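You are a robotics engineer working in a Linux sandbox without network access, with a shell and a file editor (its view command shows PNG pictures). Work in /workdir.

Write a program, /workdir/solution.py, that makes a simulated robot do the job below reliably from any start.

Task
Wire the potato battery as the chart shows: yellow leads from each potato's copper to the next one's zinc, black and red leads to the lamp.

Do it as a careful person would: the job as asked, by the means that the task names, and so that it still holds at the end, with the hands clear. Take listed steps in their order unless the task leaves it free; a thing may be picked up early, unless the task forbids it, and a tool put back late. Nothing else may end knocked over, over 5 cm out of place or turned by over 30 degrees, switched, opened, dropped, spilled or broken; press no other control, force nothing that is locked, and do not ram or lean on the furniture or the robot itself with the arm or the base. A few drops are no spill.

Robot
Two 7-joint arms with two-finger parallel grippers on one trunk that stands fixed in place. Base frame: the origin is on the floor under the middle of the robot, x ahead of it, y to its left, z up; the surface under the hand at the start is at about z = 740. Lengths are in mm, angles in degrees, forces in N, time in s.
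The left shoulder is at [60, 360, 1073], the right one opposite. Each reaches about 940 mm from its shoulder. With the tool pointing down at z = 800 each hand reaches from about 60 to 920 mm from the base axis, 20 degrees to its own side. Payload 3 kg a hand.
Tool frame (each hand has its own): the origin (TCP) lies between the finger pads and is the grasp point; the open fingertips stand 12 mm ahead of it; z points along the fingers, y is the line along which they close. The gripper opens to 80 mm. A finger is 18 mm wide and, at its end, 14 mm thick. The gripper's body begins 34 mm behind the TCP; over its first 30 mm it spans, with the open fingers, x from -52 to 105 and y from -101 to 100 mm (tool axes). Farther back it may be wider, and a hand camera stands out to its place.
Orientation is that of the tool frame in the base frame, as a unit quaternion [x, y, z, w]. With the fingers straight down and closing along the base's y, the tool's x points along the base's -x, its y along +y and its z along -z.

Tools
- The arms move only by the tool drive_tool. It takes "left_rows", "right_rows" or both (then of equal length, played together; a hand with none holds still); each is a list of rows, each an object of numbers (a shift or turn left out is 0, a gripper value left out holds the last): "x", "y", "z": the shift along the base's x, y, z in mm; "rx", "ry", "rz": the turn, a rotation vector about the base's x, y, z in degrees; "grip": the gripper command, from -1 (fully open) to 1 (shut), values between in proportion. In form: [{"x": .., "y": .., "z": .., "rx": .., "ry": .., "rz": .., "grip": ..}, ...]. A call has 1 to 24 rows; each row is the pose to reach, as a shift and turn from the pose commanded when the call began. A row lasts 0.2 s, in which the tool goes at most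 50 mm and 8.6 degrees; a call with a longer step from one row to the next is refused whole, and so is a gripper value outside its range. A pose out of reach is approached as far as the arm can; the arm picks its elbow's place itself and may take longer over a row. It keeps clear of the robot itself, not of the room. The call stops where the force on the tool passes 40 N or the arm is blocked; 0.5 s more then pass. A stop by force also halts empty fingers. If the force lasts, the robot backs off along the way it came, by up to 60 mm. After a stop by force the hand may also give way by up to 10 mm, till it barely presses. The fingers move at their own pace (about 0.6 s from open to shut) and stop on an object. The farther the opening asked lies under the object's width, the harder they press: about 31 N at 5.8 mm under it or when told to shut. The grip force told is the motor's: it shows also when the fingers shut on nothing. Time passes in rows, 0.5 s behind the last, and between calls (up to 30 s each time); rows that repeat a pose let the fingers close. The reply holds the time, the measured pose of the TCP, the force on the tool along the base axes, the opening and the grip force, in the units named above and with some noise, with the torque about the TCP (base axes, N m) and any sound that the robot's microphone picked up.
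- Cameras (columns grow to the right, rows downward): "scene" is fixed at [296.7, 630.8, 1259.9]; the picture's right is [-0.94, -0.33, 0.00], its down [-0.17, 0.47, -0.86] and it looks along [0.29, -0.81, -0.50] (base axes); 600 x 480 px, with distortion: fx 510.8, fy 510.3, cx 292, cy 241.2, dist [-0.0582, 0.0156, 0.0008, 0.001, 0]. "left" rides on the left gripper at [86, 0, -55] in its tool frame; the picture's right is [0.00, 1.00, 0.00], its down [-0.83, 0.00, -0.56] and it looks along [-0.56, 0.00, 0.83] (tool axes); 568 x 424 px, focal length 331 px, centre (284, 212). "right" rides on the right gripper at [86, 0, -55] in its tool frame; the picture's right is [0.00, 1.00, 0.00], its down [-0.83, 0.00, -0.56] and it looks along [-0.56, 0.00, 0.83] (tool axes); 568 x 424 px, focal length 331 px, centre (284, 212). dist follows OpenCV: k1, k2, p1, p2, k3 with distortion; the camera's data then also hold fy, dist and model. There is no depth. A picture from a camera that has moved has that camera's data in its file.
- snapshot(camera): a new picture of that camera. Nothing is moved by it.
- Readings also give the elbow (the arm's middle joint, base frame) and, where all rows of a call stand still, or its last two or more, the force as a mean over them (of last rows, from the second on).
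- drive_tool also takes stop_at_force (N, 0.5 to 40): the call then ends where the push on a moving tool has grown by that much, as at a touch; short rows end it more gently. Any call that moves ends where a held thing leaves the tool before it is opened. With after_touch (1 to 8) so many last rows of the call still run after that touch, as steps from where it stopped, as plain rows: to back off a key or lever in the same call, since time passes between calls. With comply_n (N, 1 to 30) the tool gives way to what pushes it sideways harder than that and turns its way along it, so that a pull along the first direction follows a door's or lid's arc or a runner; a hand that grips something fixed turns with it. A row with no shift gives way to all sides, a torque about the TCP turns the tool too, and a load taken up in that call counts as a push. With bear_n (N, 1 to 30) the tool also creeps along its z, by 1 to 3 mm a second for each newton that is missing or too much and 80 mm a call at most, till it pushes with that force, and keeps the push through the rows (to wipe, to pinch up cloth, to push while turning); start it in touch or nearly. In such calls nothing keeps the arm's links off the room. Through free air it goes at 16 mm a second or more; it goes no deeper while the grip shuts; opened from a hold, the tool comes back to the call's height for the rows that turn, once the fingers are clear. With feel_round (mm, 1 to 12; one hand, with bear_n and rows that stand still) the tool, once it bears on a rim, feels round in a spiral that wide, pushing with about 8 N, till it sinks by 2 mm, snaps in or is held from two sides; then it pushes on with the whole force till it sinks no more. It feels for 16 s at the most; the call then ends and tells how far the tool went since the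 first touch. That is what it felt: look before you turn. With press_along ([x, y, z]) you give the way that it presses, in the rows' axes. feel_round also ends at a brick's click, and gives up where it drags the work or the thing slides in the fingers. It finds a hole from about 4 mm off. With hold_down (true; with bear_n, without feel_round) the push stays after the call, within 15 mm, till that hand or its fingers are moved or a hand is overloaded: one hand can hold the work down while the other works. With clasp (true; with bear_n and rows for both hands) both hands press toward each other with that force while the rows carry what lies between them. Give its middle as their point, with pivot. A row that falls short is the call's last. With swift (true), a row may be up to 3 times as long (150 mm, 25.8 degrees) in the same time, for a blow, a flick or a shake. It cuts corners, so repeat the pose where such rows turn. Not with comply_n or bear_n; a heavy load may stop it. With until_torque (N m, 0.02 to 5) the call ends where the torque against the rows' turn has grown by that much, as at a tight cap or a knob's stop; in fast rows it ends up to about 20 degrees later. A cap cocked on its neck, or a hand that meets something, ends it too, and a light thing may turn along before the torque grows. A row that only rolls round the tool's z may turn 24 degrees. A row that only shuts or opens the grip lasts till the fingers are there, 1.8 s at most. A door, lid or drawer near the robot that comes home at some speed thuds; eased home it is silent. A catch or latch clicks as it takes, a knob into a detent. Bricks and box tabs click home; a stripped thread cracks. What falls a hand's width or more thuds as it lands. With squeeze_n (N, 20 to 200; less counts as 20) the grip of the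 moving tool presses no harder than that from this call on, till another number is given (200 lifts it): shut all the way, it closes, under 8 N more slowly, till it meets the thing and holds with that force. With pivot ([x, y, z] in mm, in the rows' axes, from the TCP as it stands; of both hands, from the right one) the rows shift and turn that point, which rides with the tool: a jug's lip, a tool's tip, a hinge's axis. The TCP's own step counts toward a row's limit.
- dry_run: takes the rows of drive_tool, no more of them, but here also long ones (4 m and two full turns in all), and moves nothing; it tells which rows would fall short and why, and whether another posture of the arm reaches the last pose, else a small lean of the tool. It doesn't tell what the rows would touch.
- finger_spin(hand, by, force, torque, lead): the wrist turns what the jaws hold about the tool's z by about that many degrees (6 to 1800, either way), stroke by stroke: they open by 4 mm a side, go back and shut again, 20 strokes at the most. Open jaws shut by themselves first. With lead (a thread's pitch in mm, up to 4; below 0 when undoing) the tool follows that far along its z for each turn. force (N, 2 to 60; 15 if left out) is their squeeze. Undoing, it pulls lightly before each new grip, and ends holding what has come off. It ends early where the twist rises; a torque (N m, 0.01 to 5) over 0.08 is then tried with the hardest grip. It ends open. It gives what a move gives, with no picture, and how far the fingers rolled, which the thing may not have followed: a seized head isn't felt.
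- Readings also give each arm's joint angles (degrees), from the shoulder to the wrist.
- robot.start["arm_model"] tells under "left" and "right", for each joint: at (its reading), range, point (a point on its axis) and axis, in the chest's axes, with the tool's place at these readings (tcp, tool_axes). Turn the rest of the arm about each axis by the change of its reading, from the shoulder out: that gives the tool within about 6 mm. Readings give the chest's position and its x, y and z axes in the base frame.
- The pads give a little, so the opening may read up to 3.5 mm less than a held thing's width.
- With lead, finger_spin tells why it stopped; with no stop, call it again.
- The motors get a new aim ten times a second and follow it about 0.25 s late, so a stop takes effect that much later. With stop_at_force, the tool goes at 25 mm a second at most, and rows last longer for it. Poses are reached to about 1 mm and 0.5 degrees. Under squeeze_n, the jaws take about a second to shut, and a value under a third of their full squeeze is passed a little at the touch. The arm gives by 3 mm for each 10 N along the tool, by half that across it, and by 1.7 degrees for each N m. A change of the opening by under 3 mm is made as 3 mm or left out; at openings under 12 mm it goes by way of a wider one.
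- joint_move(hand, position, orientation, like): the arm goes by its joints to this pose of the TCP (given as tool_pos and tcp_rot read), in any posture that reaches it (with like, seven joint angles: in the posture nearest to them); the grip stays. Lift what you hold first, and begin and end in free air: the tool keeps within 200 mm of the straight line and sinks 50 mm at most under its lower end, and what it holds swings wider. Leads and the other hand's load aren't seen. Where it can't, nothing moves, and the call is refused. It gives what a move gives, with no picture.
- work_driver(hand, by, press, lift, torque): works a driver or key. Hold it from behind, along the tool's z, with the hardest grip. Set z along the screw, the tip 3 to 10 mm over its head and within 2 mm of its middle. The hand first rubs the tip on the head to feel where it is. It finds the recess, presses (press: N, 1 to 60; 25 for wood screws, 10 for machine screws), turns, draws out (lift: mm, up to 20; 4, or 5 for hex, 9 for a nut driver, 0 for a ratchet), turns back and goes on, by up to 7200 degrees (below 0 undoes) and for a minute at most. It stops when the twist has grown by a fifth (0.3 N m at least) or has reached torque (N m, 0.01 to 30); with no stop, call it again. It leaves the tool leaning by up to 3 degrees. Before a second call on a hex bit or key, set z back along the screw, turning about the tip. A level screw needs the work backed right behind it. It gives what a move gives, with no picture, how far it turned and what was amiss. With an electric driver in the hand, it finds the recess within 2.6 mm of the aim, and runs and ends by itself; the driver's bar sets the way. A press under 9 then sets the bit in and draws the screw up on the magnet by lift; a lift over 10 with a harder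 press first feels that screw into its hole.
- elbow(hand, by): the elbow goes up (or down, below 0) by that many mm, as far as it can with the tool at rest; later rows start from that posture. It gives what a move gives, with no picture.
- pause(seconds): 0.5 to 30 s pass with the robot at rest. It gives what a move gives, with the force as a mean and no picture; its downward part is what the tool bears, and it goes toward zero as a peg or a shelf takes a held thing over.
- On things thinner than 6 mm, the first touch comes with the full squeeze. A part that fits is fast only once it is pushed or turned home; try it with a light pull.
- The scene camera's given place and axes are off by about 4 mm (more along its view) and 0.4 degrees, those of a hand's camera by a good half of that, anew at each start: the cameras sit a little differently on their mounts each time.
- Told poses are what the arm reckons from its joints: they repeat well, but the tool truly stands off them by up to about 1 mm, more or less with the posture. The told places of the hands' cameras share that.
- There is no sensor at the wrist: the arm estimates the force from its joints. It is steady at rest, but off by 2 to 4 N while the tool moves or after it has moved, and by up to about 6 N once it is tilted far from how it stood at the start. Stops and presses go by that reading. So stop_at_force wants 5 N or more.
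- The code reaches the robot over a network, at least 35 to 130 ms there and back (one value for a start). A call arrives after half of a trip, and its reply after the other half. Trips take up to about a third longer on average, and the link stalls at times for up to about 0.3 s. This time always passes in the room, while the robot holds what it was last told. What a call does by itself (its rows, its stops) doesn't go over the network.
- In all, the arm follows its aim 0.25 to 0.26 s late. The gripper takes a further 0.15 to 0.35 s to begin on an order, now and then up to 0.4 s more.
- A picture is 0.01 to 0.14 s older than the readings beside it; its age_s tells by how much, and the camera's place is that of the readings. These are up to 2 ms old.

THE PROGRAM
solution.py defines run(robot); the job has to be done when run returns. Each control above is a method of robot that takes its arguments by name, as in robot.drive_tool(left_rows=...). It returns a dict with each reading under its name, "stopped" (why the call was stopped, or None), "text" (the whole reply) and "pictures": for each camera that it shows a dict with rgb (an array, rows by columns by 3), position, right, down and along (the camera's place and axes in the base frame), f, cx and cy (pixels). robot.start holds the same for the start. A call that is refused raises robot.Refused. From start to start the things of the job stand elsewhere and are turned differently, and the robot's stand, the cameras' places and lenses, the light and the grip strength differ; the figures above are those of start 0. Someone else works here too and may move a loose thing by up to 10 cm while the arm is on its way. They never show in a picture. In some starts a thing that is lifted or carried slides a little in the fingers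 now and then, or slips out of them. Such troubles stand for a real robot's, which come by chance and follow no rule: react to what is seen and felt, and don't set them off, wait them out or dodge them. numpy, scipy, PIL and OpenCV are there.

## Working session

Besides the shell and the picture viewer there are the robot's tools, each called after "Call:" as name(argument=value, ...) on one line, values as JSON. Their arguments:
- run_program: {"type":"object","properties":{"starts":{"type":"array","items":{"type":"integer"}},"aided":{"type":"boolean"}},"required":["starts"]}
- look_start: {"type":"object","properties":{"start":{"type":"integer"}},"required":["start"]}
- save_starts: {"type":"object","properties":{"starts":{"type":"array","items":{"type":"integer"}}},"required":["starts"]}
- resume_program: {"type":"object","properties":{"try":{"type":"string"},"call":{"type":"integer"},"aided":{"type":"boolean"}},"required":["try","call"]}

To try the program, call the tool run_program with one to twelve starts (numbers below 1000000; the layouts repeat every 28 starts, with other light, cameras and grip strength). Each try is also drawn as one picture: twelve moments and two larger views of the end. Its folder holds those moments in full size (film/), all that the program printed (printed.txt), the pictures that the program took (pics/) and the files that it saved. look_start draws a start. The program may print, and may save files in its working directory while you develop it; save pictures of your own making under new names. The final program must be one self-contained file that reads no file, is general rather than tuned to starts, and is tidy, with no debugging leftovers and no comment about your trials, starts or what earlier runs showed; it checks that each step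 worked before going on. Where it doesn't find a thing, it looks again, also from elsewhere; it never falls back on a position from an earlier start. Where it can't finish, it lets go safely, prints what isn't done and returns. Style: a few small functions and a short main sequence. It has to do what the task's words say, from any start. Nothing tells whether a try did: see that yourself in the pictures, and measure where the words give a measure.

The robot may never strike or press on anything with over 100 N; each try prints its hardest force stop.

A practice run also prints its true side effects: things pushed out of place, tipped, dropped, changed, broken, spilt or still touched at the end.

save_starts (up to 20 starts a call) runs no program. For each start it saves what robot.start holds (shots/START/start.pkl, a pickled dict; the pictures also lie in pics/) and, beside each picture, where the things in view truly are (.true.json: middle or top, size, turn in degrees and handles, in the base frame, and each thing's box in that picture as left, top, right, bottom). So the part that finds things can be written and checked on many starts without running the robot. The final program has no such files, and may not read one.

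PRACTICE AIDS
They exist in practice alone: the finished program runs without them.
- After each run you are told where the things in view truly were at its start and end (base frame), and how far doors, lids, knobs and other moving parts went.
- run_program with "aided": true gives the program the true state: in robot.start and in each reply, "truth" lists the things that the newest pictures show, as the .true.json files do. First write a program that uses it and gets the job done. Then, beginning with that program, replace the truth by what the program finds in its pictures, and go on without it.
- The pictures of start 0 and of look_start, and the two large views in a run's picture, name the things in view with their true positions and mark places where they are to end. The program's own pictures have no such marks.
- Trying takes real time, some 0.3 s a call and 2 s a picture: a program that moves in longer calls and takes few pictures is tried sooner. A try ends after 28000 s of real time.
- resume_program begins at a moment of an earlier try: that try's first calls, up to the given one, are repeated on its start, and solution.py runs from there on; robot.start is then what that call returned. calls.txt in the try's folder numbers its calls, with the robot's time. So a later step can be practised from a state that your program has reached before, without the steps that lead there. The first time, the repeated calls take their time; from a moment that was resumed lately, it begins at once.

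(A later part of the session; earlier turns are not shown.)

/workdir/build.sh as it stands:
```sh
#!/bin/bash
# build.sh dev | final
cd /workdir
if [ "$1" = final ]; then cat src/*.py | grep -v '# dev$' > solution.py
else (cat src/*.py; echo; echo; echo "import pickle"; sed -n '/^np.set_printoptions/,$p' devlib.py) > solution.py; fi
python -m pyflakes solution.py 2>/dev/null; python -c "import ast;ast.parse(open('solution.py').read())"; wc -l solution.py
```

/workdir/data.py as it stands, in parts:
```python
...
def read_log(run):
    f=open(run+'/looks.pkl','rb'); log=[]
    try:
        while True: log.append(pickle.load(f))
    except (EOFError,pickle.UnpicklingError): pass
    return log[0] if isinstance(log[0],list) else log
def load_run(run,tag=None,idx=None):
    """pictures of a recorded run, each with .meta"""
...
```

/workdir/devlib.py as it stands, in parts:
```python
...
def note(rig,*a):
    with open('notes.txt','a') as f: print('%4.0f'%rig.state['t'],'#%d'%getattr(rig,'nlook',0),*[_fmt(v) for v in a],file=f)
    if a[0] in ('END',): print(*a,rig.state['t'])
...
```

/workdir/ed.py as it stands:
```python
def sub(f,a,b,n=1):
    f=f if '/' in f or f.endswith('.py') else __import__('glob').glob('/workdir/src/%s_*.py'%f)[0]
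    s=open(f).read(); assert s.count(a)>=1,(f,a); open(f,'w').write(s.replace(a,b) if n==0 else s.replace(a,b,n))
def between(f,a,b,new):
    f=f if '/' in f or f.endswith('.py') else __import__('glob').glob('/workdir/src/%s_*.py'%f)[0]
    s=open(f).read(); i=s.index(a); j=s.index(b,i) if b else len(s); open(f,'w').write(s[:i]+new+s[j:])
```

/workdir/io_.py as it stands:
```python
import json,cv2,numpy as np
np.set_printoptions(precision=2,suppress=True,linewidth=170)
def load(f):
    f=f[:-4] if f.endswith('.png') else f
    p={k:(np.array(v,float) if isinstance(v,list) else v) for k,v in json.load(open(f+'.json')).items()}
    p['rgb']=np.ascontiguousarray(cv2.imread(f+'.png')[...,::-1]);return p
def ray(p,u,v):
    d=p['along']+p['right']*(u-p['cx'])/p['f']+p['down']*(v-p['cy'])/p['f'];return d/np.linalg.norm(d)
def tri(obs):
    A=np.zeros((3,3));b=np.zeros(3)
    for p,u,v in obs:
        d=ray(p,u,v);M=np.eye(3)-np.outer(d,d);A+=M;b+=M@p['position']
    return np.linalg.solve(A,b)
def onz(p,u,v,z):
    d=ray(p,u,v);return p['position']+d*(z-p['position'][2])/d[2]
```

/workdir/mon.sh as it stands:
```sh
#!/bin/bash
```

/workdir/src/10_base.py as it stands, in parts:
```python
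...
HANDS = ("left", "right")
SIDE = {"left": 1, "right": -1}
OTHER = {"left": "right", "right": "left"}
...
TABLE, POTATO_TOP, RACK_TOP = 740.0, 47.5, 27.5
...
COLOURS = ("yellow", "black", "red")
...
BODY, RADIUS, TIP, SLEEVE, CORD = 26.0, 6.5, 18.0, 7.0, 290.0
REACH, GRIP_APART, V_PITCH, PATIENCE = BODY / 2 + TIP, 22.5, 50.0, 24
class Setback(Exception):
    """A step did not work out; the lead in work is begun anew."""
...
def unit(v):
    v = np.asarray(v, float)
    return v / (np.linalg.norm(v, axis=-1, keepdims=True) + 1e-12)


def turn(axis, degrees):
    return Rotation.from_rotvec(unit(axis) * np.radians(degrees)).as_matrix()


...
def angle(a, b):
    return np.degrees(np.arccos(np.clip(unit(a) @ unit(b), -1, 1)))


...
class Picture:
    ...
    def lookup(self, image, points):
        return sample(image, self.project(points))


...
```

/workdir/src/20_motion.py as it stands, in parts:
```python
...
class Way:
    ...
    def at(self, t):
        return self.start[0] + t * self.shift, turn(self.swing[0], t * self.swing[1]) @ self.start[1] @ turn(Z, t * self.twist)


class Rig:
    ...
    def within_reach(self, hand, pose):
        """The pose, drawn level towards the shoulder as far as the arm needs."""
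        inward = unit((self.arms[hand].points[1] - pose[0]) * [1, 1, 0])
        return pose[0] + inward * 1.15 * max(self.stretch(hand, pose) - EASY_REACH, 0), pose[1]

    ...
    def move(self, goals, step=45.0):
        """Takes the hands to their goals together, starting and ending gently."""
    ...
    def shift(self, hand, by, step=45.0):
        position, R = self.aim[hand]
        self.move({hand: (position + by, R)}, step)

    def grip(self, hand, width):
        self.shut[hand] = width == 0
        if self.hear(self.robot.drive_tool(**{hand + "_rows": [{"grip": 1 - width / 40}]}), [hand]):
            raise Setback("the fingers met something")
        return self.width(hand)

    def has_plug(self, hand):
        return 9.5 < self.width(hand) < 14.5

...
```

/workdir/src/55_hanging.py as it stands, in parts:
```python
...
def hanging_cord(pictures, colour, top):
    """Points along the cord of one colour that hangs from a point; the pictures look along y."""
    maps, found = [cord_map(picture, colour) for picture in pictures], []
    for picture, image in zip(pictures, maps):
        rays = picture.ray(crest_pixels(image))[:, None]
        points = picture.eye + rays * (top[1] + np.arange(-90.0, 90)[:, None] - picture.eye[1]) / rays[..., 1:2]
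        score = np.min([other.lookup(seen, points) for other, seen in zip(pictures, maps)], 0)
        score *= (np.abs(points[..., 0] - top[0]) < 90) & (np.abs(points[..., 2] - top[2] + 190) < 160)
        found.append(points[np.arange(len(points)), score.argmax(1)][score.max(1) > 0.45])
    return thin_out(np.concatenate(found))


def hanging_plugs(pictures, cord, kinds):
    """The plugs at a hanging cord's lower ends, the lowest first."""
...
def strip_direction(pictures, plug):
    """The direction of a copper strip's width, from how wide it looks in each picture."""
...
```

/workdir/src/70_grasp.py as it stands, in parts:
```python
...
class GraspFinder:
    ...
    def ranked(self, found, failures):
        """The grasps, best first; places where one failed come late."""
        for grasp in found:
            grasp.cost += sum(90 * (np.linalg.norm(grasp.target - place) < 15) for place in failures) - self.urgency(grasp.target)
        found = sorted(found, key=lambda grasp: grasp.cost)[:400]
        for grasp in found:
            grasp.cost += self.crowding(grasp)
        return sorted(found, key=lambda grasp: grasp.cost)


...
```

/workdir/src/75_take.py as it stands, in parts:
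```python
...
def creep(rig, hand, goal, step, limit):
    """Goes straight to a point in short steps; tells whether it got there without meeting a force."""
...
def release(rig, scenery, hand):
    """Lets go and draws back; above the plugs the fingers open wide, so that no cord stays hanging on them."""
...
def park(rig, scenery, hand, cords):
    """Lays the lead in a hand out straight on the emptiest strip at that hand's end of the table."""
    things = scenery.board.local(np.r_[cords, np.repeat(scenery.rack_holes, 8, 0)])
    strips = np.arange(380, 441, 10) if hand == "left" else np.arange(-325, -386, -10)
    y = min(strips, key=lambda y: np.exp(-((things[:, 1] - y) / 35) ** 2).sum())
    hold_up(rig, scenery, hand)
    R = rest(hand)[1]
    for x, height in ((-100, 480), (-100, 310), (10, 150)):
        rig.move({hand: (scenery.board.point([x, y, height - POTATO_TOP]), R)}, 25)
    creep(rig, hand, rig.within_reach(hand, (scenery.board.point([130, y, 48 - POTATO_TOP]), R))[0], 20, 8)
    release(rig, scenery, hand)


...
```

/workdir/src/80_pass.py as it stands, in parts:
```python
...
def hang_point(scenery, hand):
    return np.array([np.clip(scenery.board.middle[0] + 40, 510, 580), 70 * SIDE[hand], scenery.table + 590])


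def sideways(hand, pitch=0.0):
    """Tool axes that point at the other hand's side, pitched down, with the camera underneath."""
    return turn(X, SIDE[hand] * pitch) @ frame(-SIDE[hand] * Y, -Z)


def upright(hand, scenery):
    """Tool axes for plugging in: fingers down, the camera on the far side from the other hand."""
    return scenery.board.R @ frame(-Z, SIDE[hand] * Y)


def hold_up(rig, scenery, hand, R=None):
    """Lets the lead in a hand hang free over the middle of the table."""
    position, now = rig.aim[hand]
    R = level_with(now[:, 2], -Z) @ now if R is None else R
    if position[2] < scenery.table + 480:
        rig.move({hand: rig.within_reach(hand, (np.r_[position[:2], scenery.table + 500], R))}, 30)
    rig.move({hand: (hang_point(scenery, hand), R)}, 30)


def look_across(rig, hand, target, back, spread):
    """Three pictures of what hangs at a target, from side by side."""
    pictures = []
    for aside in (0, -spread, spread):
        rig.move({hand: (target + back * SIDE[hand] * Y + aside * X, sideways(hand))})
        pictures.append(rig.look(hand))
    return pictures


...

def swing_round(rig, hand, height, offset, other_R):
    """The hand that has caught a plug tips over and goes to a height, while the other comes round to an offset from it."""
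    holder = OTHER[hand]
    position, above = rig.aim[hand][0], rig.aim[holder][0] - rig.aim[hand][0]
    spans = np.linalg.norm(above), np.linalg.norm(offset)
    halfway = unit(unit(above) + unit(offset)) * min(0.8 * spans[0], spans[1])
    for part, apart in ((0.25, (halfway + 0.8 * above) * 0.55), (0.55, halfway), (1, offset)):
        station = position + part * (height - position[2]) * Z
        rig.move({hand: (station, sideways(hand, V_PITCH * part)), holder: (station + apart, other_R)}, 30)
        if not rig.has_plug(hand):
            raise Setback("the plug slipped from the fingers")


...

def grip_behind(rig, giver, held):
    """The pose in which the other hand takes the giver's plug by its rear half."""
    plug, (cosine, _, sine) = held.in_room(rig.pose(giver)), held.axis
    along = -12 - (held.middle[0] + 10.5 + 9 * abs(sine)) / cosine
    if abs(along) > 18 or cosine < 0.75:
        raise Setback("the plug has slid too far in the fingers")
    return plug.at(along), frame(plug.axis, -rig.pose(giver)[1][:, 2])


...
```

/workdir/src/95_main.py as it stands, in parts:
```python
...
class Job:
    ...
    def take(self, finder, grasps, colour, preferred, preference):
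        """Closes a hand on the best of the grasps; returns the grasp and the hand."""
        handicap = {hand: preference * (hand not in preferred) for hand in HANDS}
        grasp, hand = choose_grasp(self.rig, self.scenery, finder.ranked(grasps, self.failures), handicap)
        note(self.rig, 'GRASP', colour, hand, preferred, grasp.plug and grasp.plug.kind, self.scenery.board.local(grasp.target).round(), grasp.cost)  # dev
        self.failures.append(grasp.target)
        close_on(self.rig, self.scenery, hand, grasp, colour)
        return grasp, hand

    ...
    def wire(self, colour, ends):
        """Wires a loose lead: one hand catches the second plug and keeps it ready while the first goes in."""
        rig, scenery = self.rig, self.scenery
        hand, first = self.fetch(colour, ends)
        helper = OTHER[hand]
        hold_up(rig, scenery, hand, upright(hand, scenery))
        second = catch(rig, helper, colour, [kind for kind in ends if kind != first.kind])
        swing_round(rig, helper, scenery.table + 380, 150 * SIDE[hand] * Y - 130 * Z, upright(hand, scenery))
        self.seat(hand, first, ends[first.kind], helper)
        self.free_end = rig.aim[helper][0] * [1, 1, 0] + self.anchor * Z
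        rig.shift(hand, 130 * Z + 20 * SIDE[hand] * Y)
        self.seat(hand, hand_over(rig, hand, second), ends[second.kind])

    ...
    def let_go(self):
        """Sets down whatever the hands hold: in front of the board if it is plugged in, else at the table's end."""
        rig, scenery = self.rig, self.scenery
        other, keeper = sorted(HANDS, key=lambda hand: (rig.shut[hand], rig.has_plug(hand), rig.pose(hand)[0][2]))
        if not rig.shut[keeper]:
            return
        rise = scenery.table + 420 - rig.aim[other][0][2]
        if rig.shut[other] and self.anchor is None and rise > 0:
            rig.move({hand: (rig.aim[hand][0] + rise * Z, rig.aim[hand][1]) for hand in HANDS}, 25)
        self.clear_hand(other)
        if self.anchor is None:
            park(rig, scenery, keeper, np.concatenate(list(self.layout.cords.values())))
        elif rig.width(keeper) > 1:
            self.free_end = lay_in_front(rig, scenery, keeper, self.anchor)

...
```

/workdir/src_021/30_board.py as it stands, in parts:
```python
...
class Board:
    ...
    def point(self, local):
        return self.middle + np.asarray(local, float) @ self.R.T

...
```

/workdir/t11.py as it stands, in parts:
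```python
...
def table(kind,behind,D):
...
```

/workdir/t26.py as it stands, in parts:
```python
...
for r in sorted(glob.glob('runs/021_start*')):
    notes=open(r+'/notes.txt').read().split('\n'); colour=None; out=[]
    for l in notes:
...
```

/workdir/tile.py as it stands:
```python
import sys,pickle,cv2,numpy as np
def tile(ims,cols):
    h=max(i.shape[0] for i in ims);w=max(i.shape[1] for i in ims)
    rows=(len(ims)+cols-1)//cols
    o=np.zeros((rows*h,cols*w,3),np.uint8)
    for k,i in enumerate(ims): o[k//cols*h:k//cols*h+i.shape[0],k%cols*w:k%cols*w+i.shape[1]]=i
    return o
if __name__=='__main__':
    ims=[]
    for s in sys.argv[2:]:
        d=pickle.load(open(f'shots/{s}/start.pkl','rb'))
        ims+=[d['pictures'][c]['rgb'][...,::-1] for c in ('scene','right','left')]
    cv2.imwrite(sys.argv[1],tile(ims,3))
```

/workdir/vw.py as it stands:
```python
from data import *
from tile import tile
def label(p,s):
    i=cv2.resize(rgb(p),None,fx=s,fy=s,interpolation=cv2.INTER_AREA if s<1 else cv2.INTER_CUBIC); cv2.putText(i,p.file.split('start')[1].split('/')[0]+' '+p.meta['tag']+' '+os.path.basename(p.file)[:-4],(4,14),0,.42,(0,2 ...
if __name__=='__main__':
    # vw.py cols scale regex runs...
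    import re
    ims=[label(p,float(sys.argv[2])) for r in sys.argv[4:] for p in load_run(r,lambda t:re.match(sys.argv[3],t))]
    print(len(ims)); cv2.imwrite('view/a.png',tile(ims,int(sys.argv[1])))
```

```bash
cd /workdir && python - <<'EOF'
from ed import *
between('55','def strip_direction',None,'''def strip_direction(pictures, plug):
    """The direction of a copper strip's width, from how wide it looks in each picture."""
    first = unit(np.cross(plug.axis, X))
    options = np.array([turn(plug.axis, roll) @ first for roll in range(0, 180, 2)])
    offsets, shifts, score = np.arange(-8, 8.1, 0.2), np.arange(-1.2, 1.25, 0.1)[:, None], 0
    for picture in pictures:
        across = unit(np.cross(plug.axis, plug.middle - picture.eye))
        patch = picture.lookup(picture.log, plug.at(BODY / 2 + np.arange(7.0, 14, 0.5))[:, None] + offsets[:, None] * across)
        step = np.pad(np.linalg.norm(np.median(patch[:, 4:] - patch[:, :-4], 0), axis=1), 2)
        warm, yellow = patch[..., 0] - patch[..., 1], patch[..., 1] - patch[..., 2]
        copper = np.cumsum(np.median(np.clip((warm - 0.28) / 0.15, -1, 1) * (yellow > warm / 4), 0))
        facing = np.abs(options @ across)
        half = 3.55 * facing + 0.7 * np.sqrt(1 - facing ** 2)
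        edges = sum(np.interp(shifts + side * half, offsets, step / (step + 0.25) + side * 0.07 * copper) for side in (-1, 1))
        score = score + (edges - 0.2 * shifts ** 2).max(0)
    return options[score.argmax()]
''')
EOF
cat > t30.py <<'EOF'
from data import *
log=read_log('runs/025_start15')
for i in (62,63,64,65):
    m=log[i]; print(i,m['t'],*[(m['poses'][h][0].round(),m['poses'][h][1][:,0].round(2),m['poses'][h][1][:,2].round(2)) for h in HANDS])
S=pickle.load(open('shots/0/start.pkl','rb')); print(S['arm_model']['left']['range'])
EOF
python t30.py; grep -n "^18[0-9]\.\| 1[78][0-9]\.[0-9] s" runs/025_start15/calls.txt; ls runs/025_start15/pics | tail -4
```

```text
62 165.5 (array([ 580.,   70., 1330.]), array([ 0.16, -0.99,  0.  ]), array([ 0.,  0., -1.])) (array([634.,  18., 999.]), array([-0., -0., -1.]), array([-0.,  1., -0.]))
63 172.4 (array([ 580.,   70., 1330.]), array([ 0.16, -0.99,  0.  ]), array([ 0.,  0., -1.])) (array([591., 100., 986.]), array([ 0.16,  0.43, -0.89]), array([-0.07,  0.9 ,  0.42]))
64 181.9 (array([ 590.,  346., 1097.]), array([ 0.17, -0.98,  0.  ]), array([-0., -0., -1.])) (array([ 591.,  100., 1260.]), array([ 0.  , -0.77, -0.64]), array([ 0.  ,  0.64, -0.77]))
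65 181.9 (array([ 590.,  346., 1097.]), array([ 0.17, -0.98,  0.  ]), array([-0., -0., -1.])) (array([ 591.,  100., 1260.]), array([ 0.  , -0.77, -0.64]), array([ 0.  ,  0.64, -0.77]))
[[-164.0, 164.0], [-99.0, 99.0], [-164.0, 164.0], [6.0, 174.0], [-164.0, 164.0], [-33.0, 179.0], [-209.0, 119.0]]
123:123 171.2 s drive_tool
124:124 172.4 s drive_tool
125:125 172.5 s snapshot
126:126 174.5 s drive_tool
127:127 176.5 s drive_tool
128:128 178.9 s drive_tool
129:129 180.5 s drive_tool
130:130 181.9 s drive_tool
131:131 182.0 s snapshot
132:132 182.1 s snapshot
133:133 182.9 s drive_tool
134:134 184.3 s drive_tool
135:135 185.1 s drive_tool
136:136 185.9 s drive_tool
137:137 186.8 s drive_tool
138:138 188.4 s drive_tool
152_left.json
152_left.png
153_right.json
153_right.png
```

```bash
cd /workdir && python - <<'EOF'
from ed import *
between('80','def hold_up','def look_across','''def hold_up(rig, scenery, hand):
    """Lets the lead in a hand hang free over the middle of the table."""
    position, R = rig.aim[hand][0], upright(hand, scenery)
    if position[2] < scenery.table + 480:
        rig.move({hand: rig.within_reach(hand, (np.r_[position[:2], scenery.table + 520], rig.aim[hand][1]))}, 30)
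    rig.move({hand: (hang_point(scenery, hand), R)}, 30)


''')
sub('95','hold_up(rig, scenery, hand, upright(hand, scenery))','hold_up(rig, scenery, hand)')
between('80','def swing_round','def grip_behind','''def swing_round(rig, scenery, hand, height, offset):
    """The hand that has caught a plug tips over and goes to a height, while the other comes round to an offset from it."""
    holder = OTHER[hand]
    position, above = rig.aim[hand][0], rig.aim[holder][0] - rig.aim[hand][0]
    spans = np.linalg.norm(above), np.linalg.norm(offset)
    halfway = unit(unit(above) + unit(offset)) * min(0.8 * spans[0], spans[1])
    for part, apart in ((0.25, (halfway + 0.8 * above) * 0.55), (0.55, halfway), (1, offset)):
        station = position + part * (scenery.table + height - position[2]) * Z
        rig.move({hand: (station, sideways(hand, V_PITCH * part)), holder: (station + apart, upright(holder, scenery))}, 30)
        if not rig.has_plug(hand):
            raise Setback("the plug slipped from the fingers")


def take_over(rig, scenery, hand):
    """The other hand lowers its end of the lead, lets go and draws back."""
    holder = OTHER[hand]
    span = 0.78 * np.linalg.norm(rig.aim[holder][0] - rig.aim[hand][0])
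    apart = np.clip(span, 135, 175)
    swing_round(rig, scenery, hand, 520, apart * SIDE[holder] * Y - np.sqrt(max(span ** 2 - apart ** 2, 0)) * Z)
    rig.grip(holder, 80)
    rig.shift(holder, (260 - apart) * SIDE[holder] * Y + 50 * Z)


''')
sub('95','swing_round(rig, helper, scenery.table + 380, 150 * SIDE[hand] * Y - 130 * Z, upright(hand, scenery))','swing_round(rig, scenery, helper, 380, 150 * SIDE[hand] * Y - 130 * Z)')
sub('55','(np.abs(points[..., 2] - top[2] + 190) < 160)','(np.abs(points[..., 2] - top[2] + 230) < 200)')
sub('75','''    creep(rig, hand, rig.within_reach(hand, (scenery.board.point([130, y, 48 - POTATO_TOP]), R))[0], 20, 8)
    release(rig, scenery, hand)
''','''    spot = rig.within_reach(hand, (scenery.board.point([130, y, 48 - POTATO_TOP]), R))[0]
    creep(rig, hand, spot, 20, 8)
    release(rig, scenery, hand)
    return spot
''')
sub('95','''            park(rig, scenery, keeper, np.concatenate(list(self.layout.cords.values())))
''','''            self.failures.append((park(rig, scenery, keeper, np.concatenate(list(self.layout.cords.values()))), 100, 60))
''')
sub('95','self.failures.append(grasp.target)','self.failures.append((grasp.target, 15, 90))')
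sub('70','sum(90 * (np.linalg.norm(grasp.target - place) < 15) for place in failures)','sum(cost * (np.linalg.norm(grasp.target - place) < reach) for place, reach, cost in failures)')
EOF
cat > t31.py <<'EOF'
from vw import *
for r in sorted(glob.glob('runs/02[15]_start*')):
    notes=open(r+'/notes.txt').read().split('\n'); colour=None; out=[]
    for l in notes:
        w=l.split()
        if len(w)>3 and w[2]=='GRASP': colour=w[3]
        if len(w)>4 and w[2]=='hang':
            i=int(w[1][1:]); P=load_run(r,idx={i-2,i-1,i}); top=P[0].meta['poses'][OTHER[P[0].hand]][0]
            cords={c:hanging_cord(P,c,top) for c in COLOURS}; pos=top+np.array(l[l.index('[')+1:l.index(']')].split(),float)
            below=[int(np.sum((v[:,2]<pos[2]-30)&(np.linalg.norm((v-pos)[:,:2],axis=1)<50))) for v in cords.values()]
            out.append('%d%s%s'%(i,colour[0],below if any(below) else ''))
    print(r[5:],*out)
EOF
python t31.py
```

```text
021_start1 59r 75r 130r 149r 204r 220r
021_start10 59r 78r 155b 171b
021_start11 59y 65y 81y 130y 146y
021_start12 59y 75y
021_start2 59y 75y 126y 142y
021_start3 59r 69r 85r 135b 151b
021_start4 59y 78y
021_start5 59y 88y 104y 133y 149y 223y
021_start6 59y 75y 131y 147y
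021_start7 59r 78r 124b 140b
021_start8 59r 75r 121b 137b
021_start9 59y 75y
025_start13 59y 69y
025_start15 59y
025_start16 67y[50, 0, 0] 77y
```

```bash
cd /workdir && python - <<'EOF'
from ed import *
between('80','def find_hanging','def side_grip','''def hangs_clear(plugs, cord, top):
    """Whether the lowest of the plugs hangs well below the rest, as the end of a single lead does."""
    lowest = top[2] - plugs[0].middle[2]
    second = max([top[2] - plug.middle[2] for plug in plugs[1:] if plug.score > 0.78], default=0)
    below = (cord[:, 2] < plugs[0].middle[2] - 30) & (np.linalg.norm((cord - plugs[0].middle)[:, :2], axis=1) < 50)
    return 140 < lowest < CORD + 75 and second < max(min(lowest - 20, CORD + 80 - lowest), 80) and below.sum() < 13


def find_hanging(rig, hand, colour, kinds):
    """The lowest plug of the lead that hangs from the other hand."""
    top = rig.aim[OTHER[hand]][0]
    for below, back in ((290, 220), (230, 170), (300, 160)):
        pictures = look_across(rig, hand, top - below * Z, back, 70)
        cords = {shade: hanging_cord(pictures, shade, top) for shade in COLOURS}
        plugs = hanging_plugs(pictures, cords[colour], kinds)
        note(rig, 'hang', *[v for p in plugs for v in (p.kind, p.score, (p.middle - top).round(), round(angle(p.axis, -Z)))], [len(c) for c in cords.values()])  # dev
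        if any(len(cord) > 40 for shade, cord in cords.items() if shade != colour):
            raise Setback("another lead hangs on this one")
        if plugs and hangs_clear(plugs, np.concatenate(list(cords.values())), top):
            return plugs[0]
        if plugs and plugs[0].score > 0.8 and top[2] - plugs[0].middle[2] > 230:
            break
    raise Setback("no plug was seen hanging clear")


''')
EOF
./build.sh dev; rm -f STOP; (nohup ./mon.sh >/dev/null 2>&1 &); rm -rf runs/01[0-7]_*/film
```

```text
1900 solution.py
```

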